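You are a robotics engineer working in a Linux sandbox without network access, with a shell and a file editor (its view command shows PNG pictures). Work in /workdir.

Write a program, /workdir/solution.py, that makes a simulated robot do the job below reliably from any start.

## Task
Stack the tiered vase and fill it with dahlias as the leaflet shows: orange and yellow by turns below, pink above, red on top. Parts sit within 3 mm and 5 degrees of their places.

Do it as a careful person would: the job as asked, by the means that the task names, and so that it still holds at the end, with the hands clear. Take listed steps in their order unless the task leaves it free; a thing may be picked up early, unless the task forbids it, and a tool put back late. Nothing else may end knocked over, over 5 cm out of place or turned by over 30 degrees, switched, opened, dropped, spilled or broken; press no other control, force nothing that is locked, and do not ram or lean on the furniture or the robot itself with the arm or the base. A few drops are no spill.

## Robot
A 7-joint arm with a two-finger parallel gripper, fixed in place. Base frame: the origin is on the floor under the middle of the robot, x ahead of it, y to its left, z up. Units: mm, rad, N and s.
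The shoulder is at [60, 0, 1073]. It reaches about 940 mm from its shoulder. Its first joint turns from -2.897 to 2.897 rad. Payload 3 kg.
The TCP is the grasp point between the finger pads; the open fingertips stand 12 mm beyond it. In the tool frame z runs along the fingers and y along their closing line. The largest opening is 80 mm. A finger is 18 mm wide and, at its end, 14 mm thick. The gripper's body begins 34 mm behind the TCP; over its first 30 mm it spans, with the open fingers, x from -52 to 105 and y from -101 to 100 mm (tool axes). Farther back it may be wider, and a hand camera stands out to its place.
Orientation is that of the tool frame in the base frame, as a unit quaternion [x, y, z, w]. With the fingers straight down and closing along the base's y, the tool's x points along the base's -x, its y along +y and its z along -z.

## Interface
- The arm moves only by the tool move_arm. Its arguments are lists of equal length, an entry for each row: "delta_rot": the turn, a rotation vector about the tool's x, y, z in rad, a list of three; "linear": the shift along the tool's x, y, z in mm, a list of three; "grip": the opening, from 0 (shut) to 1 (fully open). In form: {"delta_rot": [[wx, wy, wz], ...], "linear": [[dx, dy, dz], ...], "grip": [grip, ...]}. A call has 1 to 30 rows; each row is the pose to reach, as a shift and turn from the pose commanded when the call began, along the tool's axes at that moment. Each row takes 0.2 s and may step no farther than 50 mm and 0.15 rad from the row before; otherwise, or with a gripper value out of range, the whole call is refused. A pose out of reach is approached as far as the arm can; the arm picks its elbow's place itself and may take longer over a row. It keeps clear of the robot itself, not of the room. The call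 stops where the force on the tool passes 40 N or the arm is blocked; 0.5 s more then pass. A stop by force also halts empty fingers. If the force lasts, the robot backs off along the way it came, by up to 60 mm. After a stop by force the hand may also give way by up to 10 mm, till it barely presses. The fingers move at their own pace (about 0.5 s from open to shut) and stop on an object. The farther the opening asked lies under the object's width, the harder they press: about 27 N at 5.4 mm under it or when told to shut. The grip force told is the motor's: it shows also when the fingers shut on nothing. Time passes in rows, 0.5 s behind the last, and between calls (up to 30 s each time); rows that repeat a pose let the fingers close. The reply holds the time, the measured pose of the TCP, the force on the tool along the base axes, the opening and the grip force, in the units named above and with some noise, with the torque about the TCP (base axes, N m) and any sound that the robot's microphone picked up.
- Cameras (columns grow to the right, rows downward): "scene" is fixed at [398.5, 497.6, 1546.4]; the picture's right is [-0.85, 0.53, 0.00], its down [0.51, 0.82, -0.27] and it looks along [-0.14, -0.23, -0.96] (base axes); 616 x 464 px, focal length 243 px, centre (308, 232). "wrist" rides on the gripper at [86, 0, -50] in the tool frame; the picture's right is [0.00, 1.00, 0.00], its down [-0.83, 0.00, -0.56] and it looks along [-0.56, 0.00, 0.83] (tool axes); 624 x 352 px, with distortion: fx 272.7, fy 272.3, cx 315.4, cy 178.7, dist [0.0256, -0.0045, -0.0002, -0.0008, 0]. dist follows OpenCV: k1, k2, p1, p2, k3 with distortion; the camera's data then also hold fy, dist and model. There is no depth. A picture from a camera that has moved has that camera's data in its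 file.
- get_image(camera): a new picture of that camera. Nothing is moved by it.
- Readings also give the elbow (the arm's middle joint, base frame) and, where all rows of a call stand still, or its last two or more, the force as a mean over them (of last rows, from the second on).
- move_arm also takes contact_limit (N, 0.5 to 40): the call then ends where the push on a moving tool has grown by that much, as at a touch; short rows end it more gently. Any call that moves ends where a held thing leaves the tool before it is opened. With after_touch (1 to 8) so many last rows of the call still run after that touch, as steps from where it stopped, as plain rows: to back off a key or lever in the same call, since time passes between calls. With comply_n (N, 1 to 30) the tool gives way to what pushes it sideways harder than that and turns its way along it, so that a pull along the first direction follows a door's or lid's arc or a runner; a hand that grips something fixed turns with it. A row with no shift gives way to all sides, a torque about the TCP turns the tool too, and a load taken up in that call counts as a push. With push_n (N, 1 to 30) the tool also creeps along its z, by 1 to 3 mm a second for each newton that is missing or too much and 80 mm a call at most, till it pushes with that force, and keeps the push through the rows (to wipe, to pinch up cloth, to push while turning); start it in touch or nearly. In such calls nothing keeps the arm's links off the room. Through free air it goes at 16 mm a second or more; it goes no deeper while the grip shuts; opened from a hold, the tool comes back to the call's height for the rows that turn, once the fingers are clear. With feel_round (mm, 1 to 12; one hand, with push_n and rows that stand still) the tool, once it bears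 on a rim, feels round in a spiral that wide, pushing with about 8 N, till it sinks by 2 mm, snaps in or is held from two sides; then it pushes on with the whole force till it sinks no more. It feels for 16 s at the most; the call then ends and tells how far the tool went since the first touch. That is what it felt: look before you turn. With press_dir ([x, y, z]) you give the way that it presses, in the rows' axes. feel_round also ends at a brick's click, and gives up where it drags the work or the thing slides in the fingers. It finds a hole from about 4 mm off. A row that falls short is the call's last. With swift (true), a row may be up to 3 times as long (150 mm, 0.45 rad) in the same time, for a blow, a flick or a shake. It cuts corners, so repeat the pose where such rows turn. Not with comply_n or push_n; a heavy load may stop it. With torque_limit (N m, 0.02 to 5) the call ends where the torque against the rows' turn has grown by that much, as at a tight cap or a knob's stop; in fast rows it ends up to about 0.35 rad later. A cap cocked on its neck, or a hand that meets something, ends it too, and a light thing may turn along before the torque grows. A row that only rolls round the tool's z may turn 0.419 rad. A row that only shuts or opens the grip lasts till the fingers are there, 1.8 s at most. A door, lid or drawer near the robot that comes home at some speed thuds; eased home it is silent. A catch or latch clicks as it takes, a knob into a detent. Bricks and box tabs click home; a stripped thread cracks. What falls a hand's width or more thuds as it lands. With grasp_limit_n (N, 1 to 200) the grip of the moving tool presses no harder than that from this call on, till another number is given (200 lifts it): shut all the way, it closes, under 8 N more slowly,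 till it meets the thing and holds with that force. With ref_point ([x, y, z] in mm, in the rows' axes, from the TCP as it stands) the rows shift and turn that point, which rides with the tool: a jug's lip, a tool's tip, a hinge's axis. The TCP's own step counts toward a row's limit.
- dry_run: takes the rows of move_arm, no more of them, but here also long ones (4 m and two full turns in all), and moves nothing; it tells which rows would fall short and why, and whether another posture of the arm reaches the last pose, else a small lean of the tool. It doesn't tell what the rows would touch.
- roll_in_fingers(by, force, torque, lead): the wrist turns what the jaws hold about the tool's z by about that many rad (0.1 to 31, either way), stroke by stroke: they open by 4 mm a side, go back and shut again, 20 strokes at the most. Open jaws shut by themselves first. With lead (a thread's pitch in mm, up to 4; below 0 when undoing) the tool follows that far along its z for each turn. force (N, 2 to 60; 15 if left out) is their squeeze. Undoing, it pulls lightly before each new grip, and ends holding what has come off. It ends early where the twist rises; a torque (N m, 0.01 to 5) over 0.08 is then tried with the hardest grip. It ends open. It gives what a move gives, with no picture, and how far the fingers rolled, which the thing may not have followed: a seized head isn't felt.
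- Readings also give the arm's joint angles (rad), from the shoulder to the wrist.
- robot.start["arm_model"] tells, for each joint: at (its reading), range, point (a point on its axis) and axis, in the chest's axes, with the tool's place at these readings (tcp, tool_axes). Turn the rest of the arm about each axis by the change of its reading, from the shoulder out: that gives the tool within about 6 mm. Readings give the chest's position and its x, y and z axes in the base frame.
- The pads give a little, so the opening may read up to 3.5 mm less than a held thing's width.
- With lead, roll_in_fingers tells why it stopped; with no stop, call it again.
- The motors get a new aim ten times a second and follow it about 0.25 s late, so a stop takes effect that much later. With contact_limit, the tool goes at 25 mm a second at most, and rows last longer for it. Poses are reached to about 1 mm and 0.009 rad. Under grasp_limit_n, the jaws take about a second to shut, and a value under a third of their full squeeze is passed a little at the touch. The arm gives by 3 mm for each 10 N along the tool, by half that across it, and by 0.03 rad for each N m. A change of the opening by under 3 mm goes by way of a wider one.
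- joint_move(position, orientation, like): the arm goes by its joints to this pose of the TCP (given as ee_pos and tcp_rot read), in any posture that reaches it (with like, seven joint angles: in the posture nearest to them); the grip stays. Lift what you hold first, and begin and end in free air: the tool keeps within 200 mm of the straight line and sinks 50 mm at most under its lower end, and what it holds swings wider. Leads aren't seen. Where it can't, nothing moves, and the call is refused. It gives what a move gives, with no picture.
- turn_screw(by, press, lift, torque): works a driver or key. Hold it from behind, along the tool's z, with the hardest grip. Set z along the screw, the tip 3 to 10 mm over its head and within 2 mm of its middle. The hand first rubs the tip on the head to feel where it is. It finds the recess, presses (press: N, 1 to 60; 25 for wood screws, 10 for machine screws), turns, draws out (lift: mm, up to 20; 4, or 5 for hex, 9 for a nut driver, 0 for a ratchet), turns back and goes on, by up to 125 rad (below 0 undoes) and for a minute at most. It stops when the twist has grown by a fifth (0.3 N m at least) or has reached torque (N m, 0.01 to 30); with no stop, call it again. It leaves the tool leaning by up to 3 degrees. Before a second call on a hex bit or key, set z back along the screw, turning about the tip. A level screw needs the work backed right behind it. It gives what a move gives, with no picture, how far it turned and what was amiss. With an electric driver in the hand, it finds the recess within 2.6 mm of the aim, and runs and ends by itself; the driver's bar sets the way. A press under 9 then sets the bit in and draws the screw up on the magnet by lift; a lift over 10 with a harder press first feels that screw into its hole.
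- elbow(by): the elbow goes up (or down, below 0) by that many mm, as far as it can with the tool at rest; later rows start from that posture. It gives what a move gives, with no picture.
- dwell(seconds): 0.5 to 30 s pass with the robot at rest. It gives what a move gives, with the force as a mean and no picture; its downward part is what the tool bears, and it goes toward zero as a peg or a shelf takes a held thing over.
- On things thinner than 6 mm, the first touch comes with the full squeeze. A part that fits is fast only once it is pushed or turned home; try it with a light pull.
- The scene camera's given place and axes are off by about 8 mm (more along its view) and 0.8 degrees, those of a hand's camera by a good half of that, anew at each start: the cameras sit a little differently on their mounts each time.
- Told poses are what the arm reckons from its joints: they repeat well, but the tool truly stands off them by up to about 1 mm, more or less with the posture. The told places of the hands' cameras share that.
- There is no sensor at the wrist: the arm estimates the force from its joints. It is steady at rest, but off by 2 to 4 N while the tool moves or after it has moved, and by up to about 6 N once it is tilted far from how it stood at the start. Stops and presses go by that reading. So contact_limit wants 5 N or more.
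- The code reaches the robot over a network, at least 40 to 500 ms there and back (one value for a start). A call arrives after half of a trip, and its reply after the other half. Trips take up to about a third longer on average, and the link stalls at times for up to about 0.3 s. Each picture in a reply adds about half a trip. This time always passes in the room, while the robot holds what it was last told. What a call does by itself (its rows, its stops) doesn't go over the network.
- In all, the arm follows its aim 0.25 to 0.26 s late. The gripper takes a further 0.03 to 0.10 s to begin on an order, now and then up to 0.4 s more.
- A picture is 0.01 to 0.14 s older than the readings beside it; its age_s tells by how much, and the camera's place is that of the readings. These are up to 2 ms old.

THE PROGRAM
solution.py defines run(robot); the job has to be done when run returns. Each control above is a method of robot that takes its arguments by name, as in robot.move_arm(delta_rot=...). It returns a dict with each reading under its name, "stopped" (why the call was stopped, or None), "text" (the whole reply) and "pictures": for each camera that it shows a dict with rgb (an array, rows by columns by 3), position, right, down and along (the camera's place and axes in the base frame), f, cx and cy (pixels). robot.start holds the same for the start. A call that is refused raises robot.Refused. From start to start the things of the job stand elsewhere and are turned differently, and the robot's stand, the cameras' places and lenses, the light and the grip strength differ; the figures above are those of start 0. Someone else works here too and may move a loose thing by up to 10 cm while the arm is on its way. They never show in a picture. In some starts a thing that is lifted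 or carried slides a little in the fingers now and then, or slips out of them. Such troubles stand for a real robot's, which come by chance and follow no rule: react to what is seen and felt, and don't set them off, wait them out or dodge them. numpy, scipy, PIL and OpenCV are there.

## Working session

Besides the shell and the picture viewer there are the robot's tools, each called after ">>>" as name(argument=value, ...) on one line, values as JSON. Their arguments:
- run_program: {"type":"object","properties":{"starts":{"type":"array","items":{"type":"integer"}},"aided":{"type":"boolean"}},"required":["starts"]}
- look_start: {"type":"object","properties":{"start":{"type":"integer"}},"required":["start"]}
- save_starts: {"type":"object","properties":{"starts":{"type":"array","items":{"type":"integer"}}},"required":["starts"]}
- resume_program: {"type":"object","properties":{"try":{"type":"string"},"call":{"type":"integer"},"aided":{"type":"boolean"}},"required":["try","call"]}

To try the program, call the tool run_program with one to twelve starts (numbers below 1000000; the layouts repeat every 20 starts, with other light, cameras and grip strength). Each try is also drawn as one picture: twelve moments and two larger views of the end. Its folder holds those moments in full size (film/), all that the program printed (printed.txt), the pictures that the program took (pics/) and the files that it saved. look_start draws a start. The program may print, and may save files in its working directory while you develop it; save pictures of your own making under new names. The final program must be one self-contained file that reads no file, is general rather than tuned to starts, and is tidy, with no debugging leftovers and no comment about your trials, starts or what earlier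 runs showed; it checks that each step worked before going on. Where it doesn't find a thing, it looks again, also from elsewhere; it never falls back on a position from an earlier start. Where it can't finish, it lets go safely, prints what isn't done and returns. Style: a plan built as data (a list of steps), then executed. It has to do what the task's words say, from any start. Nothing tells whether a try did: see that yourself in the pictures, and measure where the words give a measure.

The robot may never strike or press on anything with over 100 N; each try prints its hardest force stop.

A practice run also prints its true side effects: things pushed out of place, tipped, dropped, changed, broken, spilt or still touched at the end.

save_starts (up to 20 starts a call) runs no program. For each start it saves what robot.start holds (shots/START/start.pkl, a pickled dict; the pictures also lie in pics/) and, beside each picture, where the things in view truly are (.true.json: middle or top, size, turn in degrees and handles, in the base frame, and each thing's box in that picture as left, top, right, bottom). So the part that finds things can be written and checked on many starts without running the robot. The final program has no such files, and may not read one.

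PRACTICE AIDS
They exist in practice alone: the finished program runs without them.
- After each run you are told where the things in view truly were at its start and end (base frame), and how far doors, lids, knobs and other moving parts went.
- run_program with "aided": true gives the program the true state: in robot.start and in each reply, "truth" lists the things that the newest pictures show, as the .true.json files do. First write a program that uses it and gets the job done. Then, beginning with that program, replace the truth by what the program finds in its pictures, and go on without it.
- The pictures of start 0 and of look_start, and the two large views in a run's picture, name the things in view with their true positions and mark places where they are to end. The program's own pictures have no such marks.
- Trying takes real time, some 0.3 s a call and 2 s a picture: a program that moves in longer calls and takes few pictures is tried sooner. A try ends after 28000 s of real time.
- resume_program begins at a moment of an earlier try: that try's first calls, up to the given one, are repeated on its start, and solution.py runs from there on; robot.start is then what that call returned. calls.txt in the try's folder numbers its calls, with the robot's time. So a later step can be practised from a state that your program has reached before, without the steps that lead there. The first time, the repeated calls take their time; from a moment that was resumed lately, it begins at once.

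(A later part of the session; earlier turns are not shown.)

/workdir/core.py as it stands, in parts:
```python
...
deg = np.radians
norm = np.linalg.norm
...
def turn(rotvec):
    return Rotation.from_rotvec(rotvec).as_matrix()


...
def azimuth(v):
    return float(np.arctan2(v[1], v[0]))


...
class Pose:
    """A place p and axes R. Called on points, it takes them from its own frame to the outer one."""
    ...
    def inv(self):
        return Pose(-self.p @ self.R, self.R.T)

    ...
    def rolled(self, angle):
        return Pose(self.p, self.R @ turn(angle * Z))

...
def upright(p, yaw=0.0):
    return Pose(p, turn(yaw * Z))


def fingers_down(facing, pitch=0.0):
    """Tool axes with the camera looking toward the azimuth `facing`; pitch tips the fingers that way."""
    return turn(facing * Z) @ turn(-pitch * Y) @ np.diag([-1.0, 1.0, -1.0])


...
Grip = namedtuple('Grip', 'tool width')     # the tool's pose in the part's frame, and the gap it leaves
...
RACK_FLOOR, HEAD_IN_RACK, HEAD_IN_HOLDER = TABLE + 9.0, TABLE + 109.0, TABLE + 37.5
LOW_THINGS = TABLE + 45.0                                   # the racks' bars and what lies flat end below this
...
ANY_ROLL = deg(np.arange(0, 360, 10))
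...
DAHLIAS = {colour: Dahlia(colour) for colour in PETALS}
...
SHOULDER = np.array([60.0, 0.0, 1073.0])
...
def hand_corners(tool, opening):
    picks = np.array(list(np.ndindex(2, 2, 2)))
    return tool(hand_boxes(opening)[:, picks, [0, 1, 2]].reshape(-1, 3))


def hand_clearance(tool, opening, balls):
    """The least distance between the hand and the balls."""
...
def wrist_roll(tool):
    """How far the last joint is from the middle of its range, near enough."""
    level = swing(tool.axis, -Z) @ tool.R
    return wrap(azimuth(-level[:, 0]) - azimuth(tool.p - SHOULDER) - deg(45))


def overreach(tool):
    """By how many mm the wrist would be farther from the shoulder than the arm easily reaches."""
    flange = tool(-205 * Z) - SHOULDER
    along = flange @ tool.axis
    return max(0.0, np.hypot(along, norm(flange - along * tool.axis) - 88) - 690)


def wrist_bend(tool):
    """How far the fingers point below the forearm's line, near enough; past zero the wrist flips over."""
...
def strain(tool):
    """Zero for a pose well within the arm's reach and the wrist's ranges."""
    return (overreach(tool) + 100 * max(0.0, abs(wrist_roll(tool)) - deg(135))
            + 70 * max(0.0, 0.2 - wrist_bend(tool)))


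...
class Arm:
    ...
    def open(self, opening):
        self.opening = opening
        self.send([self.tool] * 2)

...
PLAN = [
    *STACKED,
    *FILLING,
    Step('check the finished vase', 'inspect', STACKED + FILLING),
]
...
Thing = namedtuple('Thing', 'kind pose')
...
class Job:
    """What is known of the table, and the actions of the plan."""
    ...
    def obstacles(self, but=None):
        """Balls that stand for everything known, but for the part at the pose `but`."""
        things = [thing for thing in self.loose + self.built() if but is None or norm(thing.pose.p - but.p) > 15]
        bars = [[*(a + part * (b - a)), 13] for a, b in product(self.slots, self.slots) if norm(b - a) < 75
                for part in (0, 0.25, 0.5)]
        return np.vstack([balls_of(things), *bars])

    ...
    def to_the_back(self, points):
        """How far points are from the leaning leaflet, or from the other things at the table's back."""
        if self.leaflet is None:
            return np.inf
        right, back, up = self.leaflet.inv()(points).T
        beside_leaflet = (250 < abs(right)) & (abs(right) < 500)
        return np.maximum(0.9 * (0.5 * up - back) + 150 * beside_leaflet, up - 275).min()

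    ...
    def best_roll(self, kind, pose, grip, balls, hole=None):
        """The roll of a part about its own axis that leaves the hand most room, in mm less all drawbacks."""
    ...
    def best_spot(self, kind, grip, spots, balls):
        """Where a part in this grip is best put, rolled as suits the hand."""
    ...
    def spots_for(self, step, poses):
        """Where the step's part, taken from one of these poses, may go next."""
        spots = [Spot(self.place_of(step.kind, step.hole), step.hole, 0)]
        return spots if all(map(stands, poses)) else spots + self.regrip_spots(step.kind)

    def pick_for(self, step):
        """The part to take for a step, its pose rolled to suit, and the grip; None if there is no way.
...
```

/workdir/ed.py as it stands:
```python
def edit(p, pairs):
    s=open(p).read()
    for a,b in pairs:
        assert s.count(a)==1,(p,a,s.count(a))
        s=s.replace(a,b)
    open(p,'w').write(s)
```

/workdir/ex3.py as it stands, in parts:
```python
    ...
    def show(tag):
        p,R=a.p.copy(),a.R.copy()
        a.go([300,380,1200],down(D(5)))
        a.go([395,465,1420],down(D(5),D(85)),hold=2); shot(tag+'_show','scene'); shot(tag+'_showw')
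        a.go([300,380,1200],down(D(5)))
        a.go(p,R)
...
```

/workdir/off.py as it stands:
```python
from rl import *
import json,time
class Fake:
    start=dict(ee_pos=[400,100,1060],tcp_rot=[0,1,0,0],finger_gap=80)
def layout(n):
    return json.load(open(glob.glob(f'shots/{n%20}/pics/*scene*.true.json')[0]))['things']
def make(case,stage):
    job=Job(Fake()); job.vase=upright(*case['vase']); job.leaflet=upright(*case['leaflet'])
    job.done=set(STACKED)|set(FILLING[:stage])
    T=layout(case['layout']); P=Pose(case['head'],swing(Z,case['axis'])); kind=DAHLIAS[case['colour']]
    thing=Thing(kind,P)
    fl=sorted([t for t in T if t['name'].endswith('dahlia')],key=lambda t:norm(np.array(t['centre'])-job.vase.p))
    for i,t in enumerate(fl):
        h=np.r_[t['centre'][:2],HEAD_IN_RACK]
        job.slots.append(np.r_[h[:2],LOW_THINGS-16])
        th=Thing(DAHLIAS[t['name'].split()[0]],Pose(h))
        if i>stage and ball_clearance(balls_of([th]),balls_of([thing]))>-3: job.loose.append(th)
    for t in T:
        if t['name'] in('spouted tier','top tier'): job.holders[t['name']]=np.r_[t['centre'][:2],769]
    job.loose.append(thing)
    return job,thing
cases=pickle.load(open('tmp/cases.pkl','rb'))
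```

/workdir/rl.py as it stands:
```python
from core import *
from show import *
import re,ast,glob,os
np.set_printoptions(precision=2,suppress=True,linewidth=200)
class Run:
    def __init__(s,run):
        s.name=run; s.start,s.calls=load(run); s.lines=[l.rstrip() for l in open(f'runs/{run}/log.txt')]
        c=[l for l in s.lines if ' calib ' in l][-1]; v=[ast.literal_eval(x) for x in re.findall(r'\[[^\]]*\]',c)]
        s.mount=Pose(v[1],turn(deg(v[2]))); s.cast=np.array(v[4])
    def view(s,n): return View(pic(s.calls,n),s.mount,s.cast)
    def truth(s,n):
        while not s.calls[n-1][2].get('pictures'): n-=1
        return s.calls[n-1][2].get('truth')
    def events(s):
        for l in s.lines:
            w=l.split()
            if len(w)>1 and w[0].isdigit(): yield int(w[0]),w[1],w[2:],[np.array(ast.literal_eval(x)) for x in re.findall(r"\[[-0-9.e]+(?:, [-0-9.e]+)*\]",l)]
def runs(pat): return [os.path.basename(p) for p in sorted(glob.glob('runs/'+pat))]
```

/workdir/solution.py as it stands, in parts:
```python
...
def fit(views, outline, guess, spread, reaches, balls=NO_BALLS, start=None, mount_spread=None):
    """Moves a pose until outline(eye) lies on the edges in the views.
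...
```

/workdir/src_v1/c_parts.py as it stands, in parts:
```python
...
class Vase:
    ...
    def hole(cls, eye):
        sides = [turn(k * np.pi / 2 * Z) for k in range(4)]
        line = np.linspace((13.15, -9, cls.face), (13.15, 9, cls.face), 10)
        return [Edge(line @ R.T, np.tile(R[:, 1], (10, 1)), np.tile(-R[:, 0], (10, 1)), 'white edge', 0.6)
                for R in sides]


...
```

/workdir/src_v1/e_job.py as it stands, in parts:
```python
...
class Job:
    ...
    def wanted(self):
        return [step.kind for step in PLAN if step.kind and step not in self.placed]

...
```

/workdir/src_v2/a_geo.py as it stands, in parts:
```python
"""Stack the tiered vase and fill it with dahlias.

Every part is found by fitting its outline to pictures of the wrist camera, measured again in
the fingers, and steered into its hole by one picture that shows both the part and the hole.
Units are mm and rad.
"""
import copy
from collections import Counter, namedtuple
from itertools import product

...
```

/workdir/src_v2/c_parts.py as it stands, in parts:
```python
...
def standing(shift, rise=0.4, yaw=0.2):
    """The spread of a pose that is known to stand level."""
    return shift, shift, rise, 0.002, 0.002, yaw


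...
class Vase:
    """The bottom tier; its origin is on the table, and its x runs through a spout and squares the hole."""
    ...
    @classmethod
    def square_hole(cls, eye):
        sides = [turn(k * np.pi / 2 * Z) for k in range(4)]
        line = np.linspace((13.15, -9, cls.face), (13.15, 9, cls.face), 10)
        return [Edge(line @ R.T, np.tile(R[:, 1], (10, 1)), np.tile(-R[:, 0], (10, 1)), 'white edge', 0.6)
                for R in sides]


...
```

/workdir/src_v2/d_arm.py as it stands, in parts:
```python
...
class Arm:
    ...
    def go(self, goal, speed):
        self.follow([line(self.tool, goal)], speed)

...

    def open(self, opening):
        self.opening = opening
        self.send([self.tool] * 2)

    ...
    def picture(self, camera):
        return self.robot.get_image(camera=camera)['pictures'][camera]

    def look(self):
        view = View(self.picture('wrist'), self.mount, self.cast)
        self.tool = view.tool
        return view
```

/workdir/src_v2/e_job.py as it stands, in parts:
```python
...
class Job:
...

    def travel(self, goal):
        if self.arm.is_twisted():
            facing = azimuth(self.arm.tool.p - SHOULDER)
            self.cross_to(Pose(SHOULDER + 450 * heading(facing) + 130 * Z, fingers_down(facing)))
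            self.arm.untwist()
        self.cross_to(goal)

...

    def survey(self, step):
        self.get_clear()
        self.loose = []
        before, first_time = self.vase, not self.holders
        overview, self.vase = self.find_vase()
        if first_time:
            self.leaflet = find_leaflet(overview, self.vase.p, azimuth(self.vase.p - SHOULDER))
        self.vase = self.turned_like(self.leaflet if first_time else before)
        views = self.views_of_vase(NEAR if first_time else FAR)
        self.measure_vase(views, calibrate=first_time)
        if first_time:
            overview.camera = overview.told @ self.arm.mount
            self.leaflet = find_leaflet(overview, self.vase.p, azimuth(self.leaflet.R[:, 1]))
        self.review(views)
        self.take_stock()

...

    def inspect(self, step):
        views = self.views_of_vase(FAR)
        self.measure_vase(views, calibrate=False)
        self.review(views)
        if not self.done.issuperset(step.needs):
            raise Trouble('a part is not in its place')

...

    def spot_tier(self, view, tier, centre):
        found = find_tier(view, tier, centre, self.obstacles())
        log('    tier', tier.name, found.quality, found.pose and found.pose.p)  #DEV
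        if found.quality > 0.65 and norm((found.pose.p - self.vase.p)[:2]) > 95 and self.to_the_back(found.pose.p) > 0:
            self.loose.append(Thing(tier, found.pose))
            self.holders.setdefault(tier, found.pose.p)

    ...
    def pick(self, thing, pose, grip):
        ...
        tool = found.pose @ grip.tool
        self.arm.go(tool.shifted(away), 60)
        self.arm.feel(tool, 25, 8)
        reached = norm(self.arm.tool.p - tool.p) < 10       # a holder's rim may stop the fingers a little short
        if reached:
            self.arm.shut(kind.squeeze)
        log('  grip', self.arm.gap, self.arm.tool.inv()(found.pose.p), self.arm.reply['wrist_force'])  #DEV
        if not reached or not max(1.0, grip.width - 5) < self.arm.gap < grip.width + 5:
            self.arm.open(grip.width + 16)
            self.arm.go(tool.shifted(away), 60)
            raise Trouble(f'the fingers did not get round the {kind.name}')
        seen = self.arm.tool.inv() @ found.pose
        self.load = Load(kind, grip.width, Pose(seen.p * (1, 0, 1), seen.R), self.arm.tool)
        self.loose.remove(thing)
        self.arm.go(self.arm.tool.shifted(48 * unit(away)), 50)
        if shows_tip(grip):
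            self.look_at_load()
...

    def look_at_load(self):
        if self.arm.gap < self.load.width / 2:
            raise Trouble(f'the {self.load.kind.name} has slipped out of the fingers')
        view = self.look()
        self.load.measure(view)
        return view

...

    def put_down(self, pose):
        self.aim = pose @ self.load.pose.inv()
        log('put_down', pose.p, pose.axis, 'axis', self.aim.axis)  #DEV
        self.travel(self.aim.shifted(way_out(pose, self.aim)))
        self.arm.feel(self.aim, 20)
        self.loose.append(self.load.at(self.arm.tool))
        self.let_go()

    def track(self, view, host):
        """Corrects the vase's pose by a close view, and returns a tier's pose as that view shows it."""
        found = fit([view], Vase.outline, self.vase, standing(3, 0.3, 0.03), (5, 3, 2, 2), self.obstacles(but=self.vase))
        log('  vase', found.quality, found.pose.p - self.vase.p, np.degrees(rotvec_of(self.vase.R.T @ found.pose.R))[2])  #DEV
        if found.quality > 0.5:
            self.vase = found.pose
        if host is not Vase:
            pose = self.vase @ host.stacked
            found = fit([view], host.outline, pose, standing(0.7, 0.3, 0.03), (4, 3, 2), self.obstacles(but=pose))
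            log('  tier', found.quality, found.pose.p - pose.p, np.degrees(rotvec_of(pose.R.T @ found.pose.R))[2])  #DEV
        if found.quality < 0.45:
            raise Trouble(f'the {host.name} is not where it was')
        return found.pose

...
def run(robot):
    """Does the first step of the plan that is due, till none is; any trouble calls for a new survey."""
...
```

```bash
cd /workdir && cat > t36.py <<'E'
from off import *
import sys
rng=np.random.default_rng(int(sys.argv[1]))
def table_frame(n):
    T=layout(n); v=[t for t in T if t['name']=='tiered vase'][0]
    yaw=round((np.degrees(azimuth(v['centre']))-63)/45)*45
    R=turn(-deg(yaw)*Z)
    return [(t['name'],R@np.array(t['centre'],float),t['yaw']-yaw) for t in T if t['name'].endswith('dahlia') or 'tier' in t['name']]
TF=[table_frame(n) for n in range(20)]; TF=[t for t in TF if len(t)==14]; print(len(TF))
for mode in (0,-45,-90,45,-135):
  for rep in range(int(sys.argv[2])):
    a,b,c=[TF[i] for i in rng.integers(0,len(TF),3)]
    R=turn(deg(mode+rng.uniform(-3,3))*Z); jit=[np.r_[rng.uniform(-15,15,2),0] for _ in range(3)]
    things=[(n,p+jit[0],y) for n,p,y in a if p[0]>400 and n!='tiered vase']+[(n,p+jit[1],y) for n,p,y in b if p[0]<200]
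    vn,vp,vy=[t for t in c if t[0]=='tiered vase'][0]; vp=vp+jit[2]
    job=Job(Fake()); job.vase=upright(np.r_[(R@vp)[:2],760],deg(vy+mode)); job.leaflet=upright(R@np.r_[vp[0],max(vp[1]+120,rng.uniform(675,710)),760],deg(mode+rng.uniform(-3,3)))
    for n,p,y in things:
        p=R@p
        if n.endswith('dahlia'):
            job.loose.append(Thing(DAHLIAS[n.split()[0]],Pose(np.r_[p[:2],HEAD_IN_RACK]))); job.slots.append(np.r_[p[:2],LOW_THINGS-16])
        else: job.loose.append(Thing(SpoutedTier if n[0]=='s' else TopTier,upright(np.r_[p[:2],769],deg(y+mode))))
    out=[];far=max(norm((t.pose.p-SHOULDER)[:2]) for t in job.loose)
    for step in PLAN:
        if not step.hole: continue
        pk=job.pick_for(step)
        if not pk: out.append('X:'+step.name); continue
        th,pose,g=pk; job.loose.remove(th)
        sp=job.best_spot(step.kind,g,job.spots_for(step,[pose]),job.obstacles())
        out.append(round(strain(pose@g.tool))); job.done.add(step)
    print(mode,round(far),out)
E
python t36.py 0 6
```

```text
20
0 819 [0, 0, 0, 0, 0, 0, 0, 0, 0, 0, 0, 0, 0]
0 806 [0, 0, 0, 0, 0, 0, 0, 0, 0, 0, 0, 1, 0]
0 814 [0, 0, 0, 0, 0, 0, 0, 0, 0, 0, 0, 0, 0]
0 808 [0, 0, 0, 0, 0, 0, 0, 0, 0, 0, 0, 3, 0]
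0 818 [0, 0, 0, 0, 0, 0, 0, 0, 0, 0, 0, 0, 0]
0 800 [0, 0, 0, 0, 0, 0, 0, 0, 0, 0, 0, 0, 0]
-45 803 [0, 0, 0, 0, 0, 0, 0, 0, 0, 0, 0, 0, 0]
-45 809 [0, 0, 0, 0, 0, 0, 0, 0, 0, 0, 0, 4, 0]
-45 817 [0, 0, 0, 0, 0, 0, 0, 0, 0, 0, 0, 0, 0]
-45 819 [0, 0, 0, 0, 0, 0, 0, 0, 0, 0, 0, 0, 0]
-45 781 [0, 0, 0, 0, 0, 0, 0, 0, 0, 0, 0, 0, 0]
-45 788 [0, 0, 0, 0, 0, 0, 0, 0, 0, 0, 0, 0, 0]
-90 814 [0, 0, 0, 0, 0, 0, 0, 0, 0, 0, 0, 0, 0]
-90 811 [0, 0, 0, 0, 0, 0, 0, 0, 0, 0, 0, 6, 0]
-90 814 [0, 0, 0, 0, 0, 0, 0, 0, 0, 0, 0, 0, 0]
-90 809 [0, 0, 0, 0, 0, 0, 0, 0, 0, 0, 0, 4, 0]
-90 834 [0, 0, 0, 0, 0, 0, 0, 0, 0, 0, 0, 4, 0]
-90 816 [0, 0, 0, 0, 0, 0, 0, 0, 0, 0, 0, 0, 0]
45 849 [0, 0, 0, 0, 0, 0, 0, 0, 0, 0, 0, 18, 0]
45 856 [0, 0, 0, 0, 0, 0, 0, 0, 0, 0, 0, 'X:pink dahlia into upper spout 4', 0]
45 845 [0, 0, 0, 0, 0, 0, 0, 0, 0, 0, 0, 15, 0]
45 856 [0, 0, 0, 0, 0, 0, 0, 0, 0, 0, 0, 'X:pink dahlia into upper spout 4', 0]
45 849 [0, 0, 0, 0, 0, 0, 0, 0, 0, 0, 0, 19, 0]
45 871 [0, 0, 0, 0, 0, 0, 0, 0, 0, 0, 0, 'X:pink dahlia into upper spout 4', 0]
-135 871 [0, 0, 0, 0, 0, 0, 0, 0, 0, 0, 0, 'X:pink dahlia into upper spout 4', 0]
-135 882 [0, 0, 0, 0, 0, 0, 0, 0, 0, 0, 0, 'X:pink dahlia into upper spout 4', 0]
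-135 876 [0, 0, 0, 0, 0, 0, 1, 0, 0, 0, 0, 'X:pink dahlia into upper spout 4', 0]
-135 859 [0, 0, 0, 0, 0, 0, 0, 0, 0, 0, 0, 'X:pink dahlia into upper spout 4', 0]
-135 886 [0, 0, 0, 0, 0, 0, 19, 0, 0, 0, 0, 'X:pink dahlia into upper spout 4', 0]
-135 891 [0, 0, 0, 0, 0, 0, 0, 0, 0, 0, 0, 'X:pink dahlia into upper spout 4', 0]
```

```bash
cd /workdir && python - <<'E'
import re
s=open('t36.py').read()
s=s.replace("if not pk: out.append('X:'+step.name); continue","""if not pk:
            out.append('X:'+step.name); th=[t for t in job.loose if t.kind is step.kind][0]; B=job.obstacles(but=th.pose)
            print('   ',round(norm((th.pose.p-SHOULDER)[:2])),[(round(max(-99,job.best_roll(th.kind,th.pose,g,B).merit)),round(max(-99,job.best_spot(th.kind,g,job.spots_for(step,[]),B).merit))) for g in th.kind.grips+[Grip(Pose(R=fingers_down(0.,deg(48))),40.)]])
            continue""").replace("(0,-45,-90,45,-135)","(45,-135)")
open('t37.py','w').write(s)
E
python t37.py 0 4
```

```text
20
    860 [(-99, 15), (-99, 15), (-99, 15), (-99, 15), (-99, 14), (-99, 15), (-99, 13), (-99, 14), (-99, 14), (-99, -99)]
45 860 [0, 0, 0, 0, 0, 0, 2, 0, 0, 0, 0, 'X:pink dahlia into upper spout 4', 0]
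45 848 [0, 0, 0, 0, 0, 0, 0, 0, 0, 0, 0, 19, 0]
    856 [(-99, 16), (-99, 16), (-99, 15), (-99, 16), (-99, 14), (-99, 15), (-99, 12), (-99, 15), (-99, 14), (-99, -99)]
45 856 [0, 0, 0, 0, 0, 0, 2, 0, 0, 0, 0, 'X:pink dahlia into upper spout 4', 0]
45 850 [0, 0, 0, 0, 0, 0, 0, 0, 0, 0, 0, 20, 0]
    874 [(-99, 15), (-99, 15), (-99, 15), (-99, 15), (-99, 14), (-99, 15), (-99, 13), (-99, 14), (-99, 14), (-99, -99)]
-135 874 [0, 0, 0, 0, 0, 0, 0, 0, 0, 0, 0, 'X:pink dahlia into upper spout 4', 0]
    855 [(-99, 15), (-99, 15), (-99, 15), (-99, 15), (-99, 14), (-99, 15), (-99, 13), (-99, 14), (-99, 14), (-99, -99)]
-135 855 [0, 0, 0, 0, 0, 0, 0, 0, 0, 0, 0, 'X:pink dahlia into upper spout 4', 0]
    869 [(-99, 15), (-99, 15), (-99, 15), (-99, 15), (-99, 14), (-99, 15), (-99, 13), (-99, 14), (-99, 14), (-99, -99)]
-135 869 [0, 0, 0, 0, 0, 0, 0, 0, 0, 0, 0, 'X:pink dahlia into upper spout 4', 0]
    878 [(-99, 15), (-99, 15), (-99, 15), (-99, 15), (-99, 14), (-99, 15), (-99, 12), (-99, 14), (-99, 14), (-99, -99)]
-135 878 [0, 0, 0, 0, 0, 0, 0, 0, 0, 0, 0, 'X:pink dahlia into upper spout 4', 0]
```

```bash
cd /workdir && python - <<'E'
s=open('t37.py').read()
s=s.replace("            continue\n","""            for pitch in (-32,-24,24,32,40):
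                g=Grip(Pose(R=fingers_down(0.,deg(pitch))),40.)
                tools=[th.pose.rolled(r)@g.tool for r in ANY_ROLL]; t=min(tools,key=strain)
                print('       ',pitch,'over %.0f roll %.0f bend %.2f hand %.0f back %.0f floor %.0f'%(overreach(t),np.degrees(wrist_roll(t)),wrist_bend(t),hand_clearance(t,56,B),job.to_the_back(hand_corners(t,56)),hand_corners(t,56)[:,2].min()-760),job.leaflet.inv()(t.p).round())
            continue
""",1).replace("(45,-135)","(-135,)")
open('t38.py','w').write(s)
E
python t38.py 0 2
```

```text
20
    877 [(-99, 15), (-99, 15), (-99, 15), (-99, 15), (-99, 14), (-99, 15), (-99, 13), (-99, 14), (-99, 13), (-99, -99)]
        -32 over 8 roll 127 bend 0.49 hand -9 back 193 floor 94 [ 361. -184.  109.]
        -24 over 25 roll 127 bend 0.78 hand -5 back 296 floor 94 [ 361. -184.  109.]
        24 over 25 roll -43 bend 0.77 hand -0 back 211 floor 94 [ 361. -184.  109.]
        32 over 8 roll -43 bend 0.47 hand -7 back 212 floor 81 [ 361. -184.  109.]
        40 over 0 roll -63 bend 0.30 hand -9 back 172 floor 66 [ 361. -184.  109.]
-135 877 [0, 0, 0, 0, 0, 0, 0, 0, 0, 0, 0, 'X:pink dahlia into upper spout 4', 0]
    856 [(-99, 16), (-99, 15), (-99, 15), (-99, 15), (-99, 14), (-99, 15), (-99, 12), (-99, 14), (-99, 14), (-99, -99)]
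        -32 over 0 roll 113 bend 0.46 hand -18 back 240 floor 94 [ 389. -122.  109.]
        -24 over 5 roll 133 bend 0.63 hand -0 back 249 floor 94 [ 389. -122.  109.]
        24 over 5 roll -47 bend 0.63 hand -0 back 249 floor 94 [ 389. -122.  109.]
        32 over 0 roll -67 bend 0.46 hand -9 back 190 floor 81 [ 389. -122.  109.]
        40 over 0 roll -87 bend 0.48 hand -11 back 135 floor 66 [ 389. -122.  109.]
-135 856 [0, 0, 0, 0, 0, 0, 0, 0, 0, 0, 0, 'X:pink dahlia into upper spout 4', 0]
```

```bash
cd /workdir && sed -i 's/self\.arm\.open(/self.arm.open_to(/' src/e_job.py && sed -i 's/    def open(self, opening):/    def open_to(self, opening):/' src/d_arm.py && python - <<'E'
from ed import edit
edit('src/a_geo.py',[('''"""Stack the tiered vase and fill it with dahlias.

Every part is found by fitting its outline to pictures of the wrist camera, measured again in
the fingers, and steered into its hole by one picture that shows both the part and the hole.
Units are mm and rad.
"""''','''"""Stack the tiered vase and fill it with dahlias.

PLAN lists the steps, and run() carries them out. Every part is found by fitting its outline to
pictures of the wrist camera, measured again in the fingers, steered into its hole by pictures
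that show both the part and the hole, and looked at once it has been let go. After any trouble
the table is surveyed anew and the plan goes on from what the pictures show.

Units are mm and rad; poses are in the base frame unless another is named.
"""''')])
edit('src/e_job.py',[("""        found = fit([view], Vase.outline, self.vase, standing(3, 0.3, 0.03), (5, 3, 2, 2), self.obstacles(but=self.vase))
""","""        balls = self.obstacles(but=self.vase)
        found = fit([view], Vase.outline, self.vase, standing(3, 0.3, 0.03), (5, 3, 2, 2), balls)
"""),
("""    def travel(self, goal):
        if""","""    def travel(self, goal):
        \"\"\"Goes to the goal; a twisted arm is first set straight, high up and away from the table's things.\"\"\"
        if"""),
("""    def survey(self, step):
""","""    def survey(self, _step):
        \"\"\"Finds the vase, sees what is in place on it, and finds the parts that are still wanted.\"\"\"
"""),
("""    def inspect(self, step):
""","""    def inspect(self, step):
        \"\"\"Looks at the finished vase from all sides.\"\"\"
"""),
("""    def look(self):
        view = self.arm.look()
""","""    def look(self):
        \"\"\"A picture that knows which part of it the fingers and their load hide.\"\"\"
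        view = self.arm.look()
"""),
("""    def spot_tier(self, view, tier, centre):
""","""    def spot_tier(self, view, tier, centre):
        \"\"\"Adds the tier if the view shows it standing upright, away from the vase.\"\"\"
"""),
("""    def look_at_load(self):
""","""    def look_at_load(self):
        \"\"\"Makes sure that the load is still there and measures it anew; returns the picture.\"\"\"
"""),
("""    def put_down(self, pose):
""","""    def put_down(self, pose):
        \"\"\"Lowers the load to a pose, or till it touches, and lets go.\"\"\"
"""),
])
edit('src/c_parts.py',[("def square_hole(cls, eye):","def square_hole(cls, _eye):")])
E
python build.py final && awk 'length>120{print FILENAME": "FNR": "length}' solution.py; md5sum solution.py
```

```text
final 1463 lines
ff54aa614d110ad6a793babd21c48678  solution.py
```

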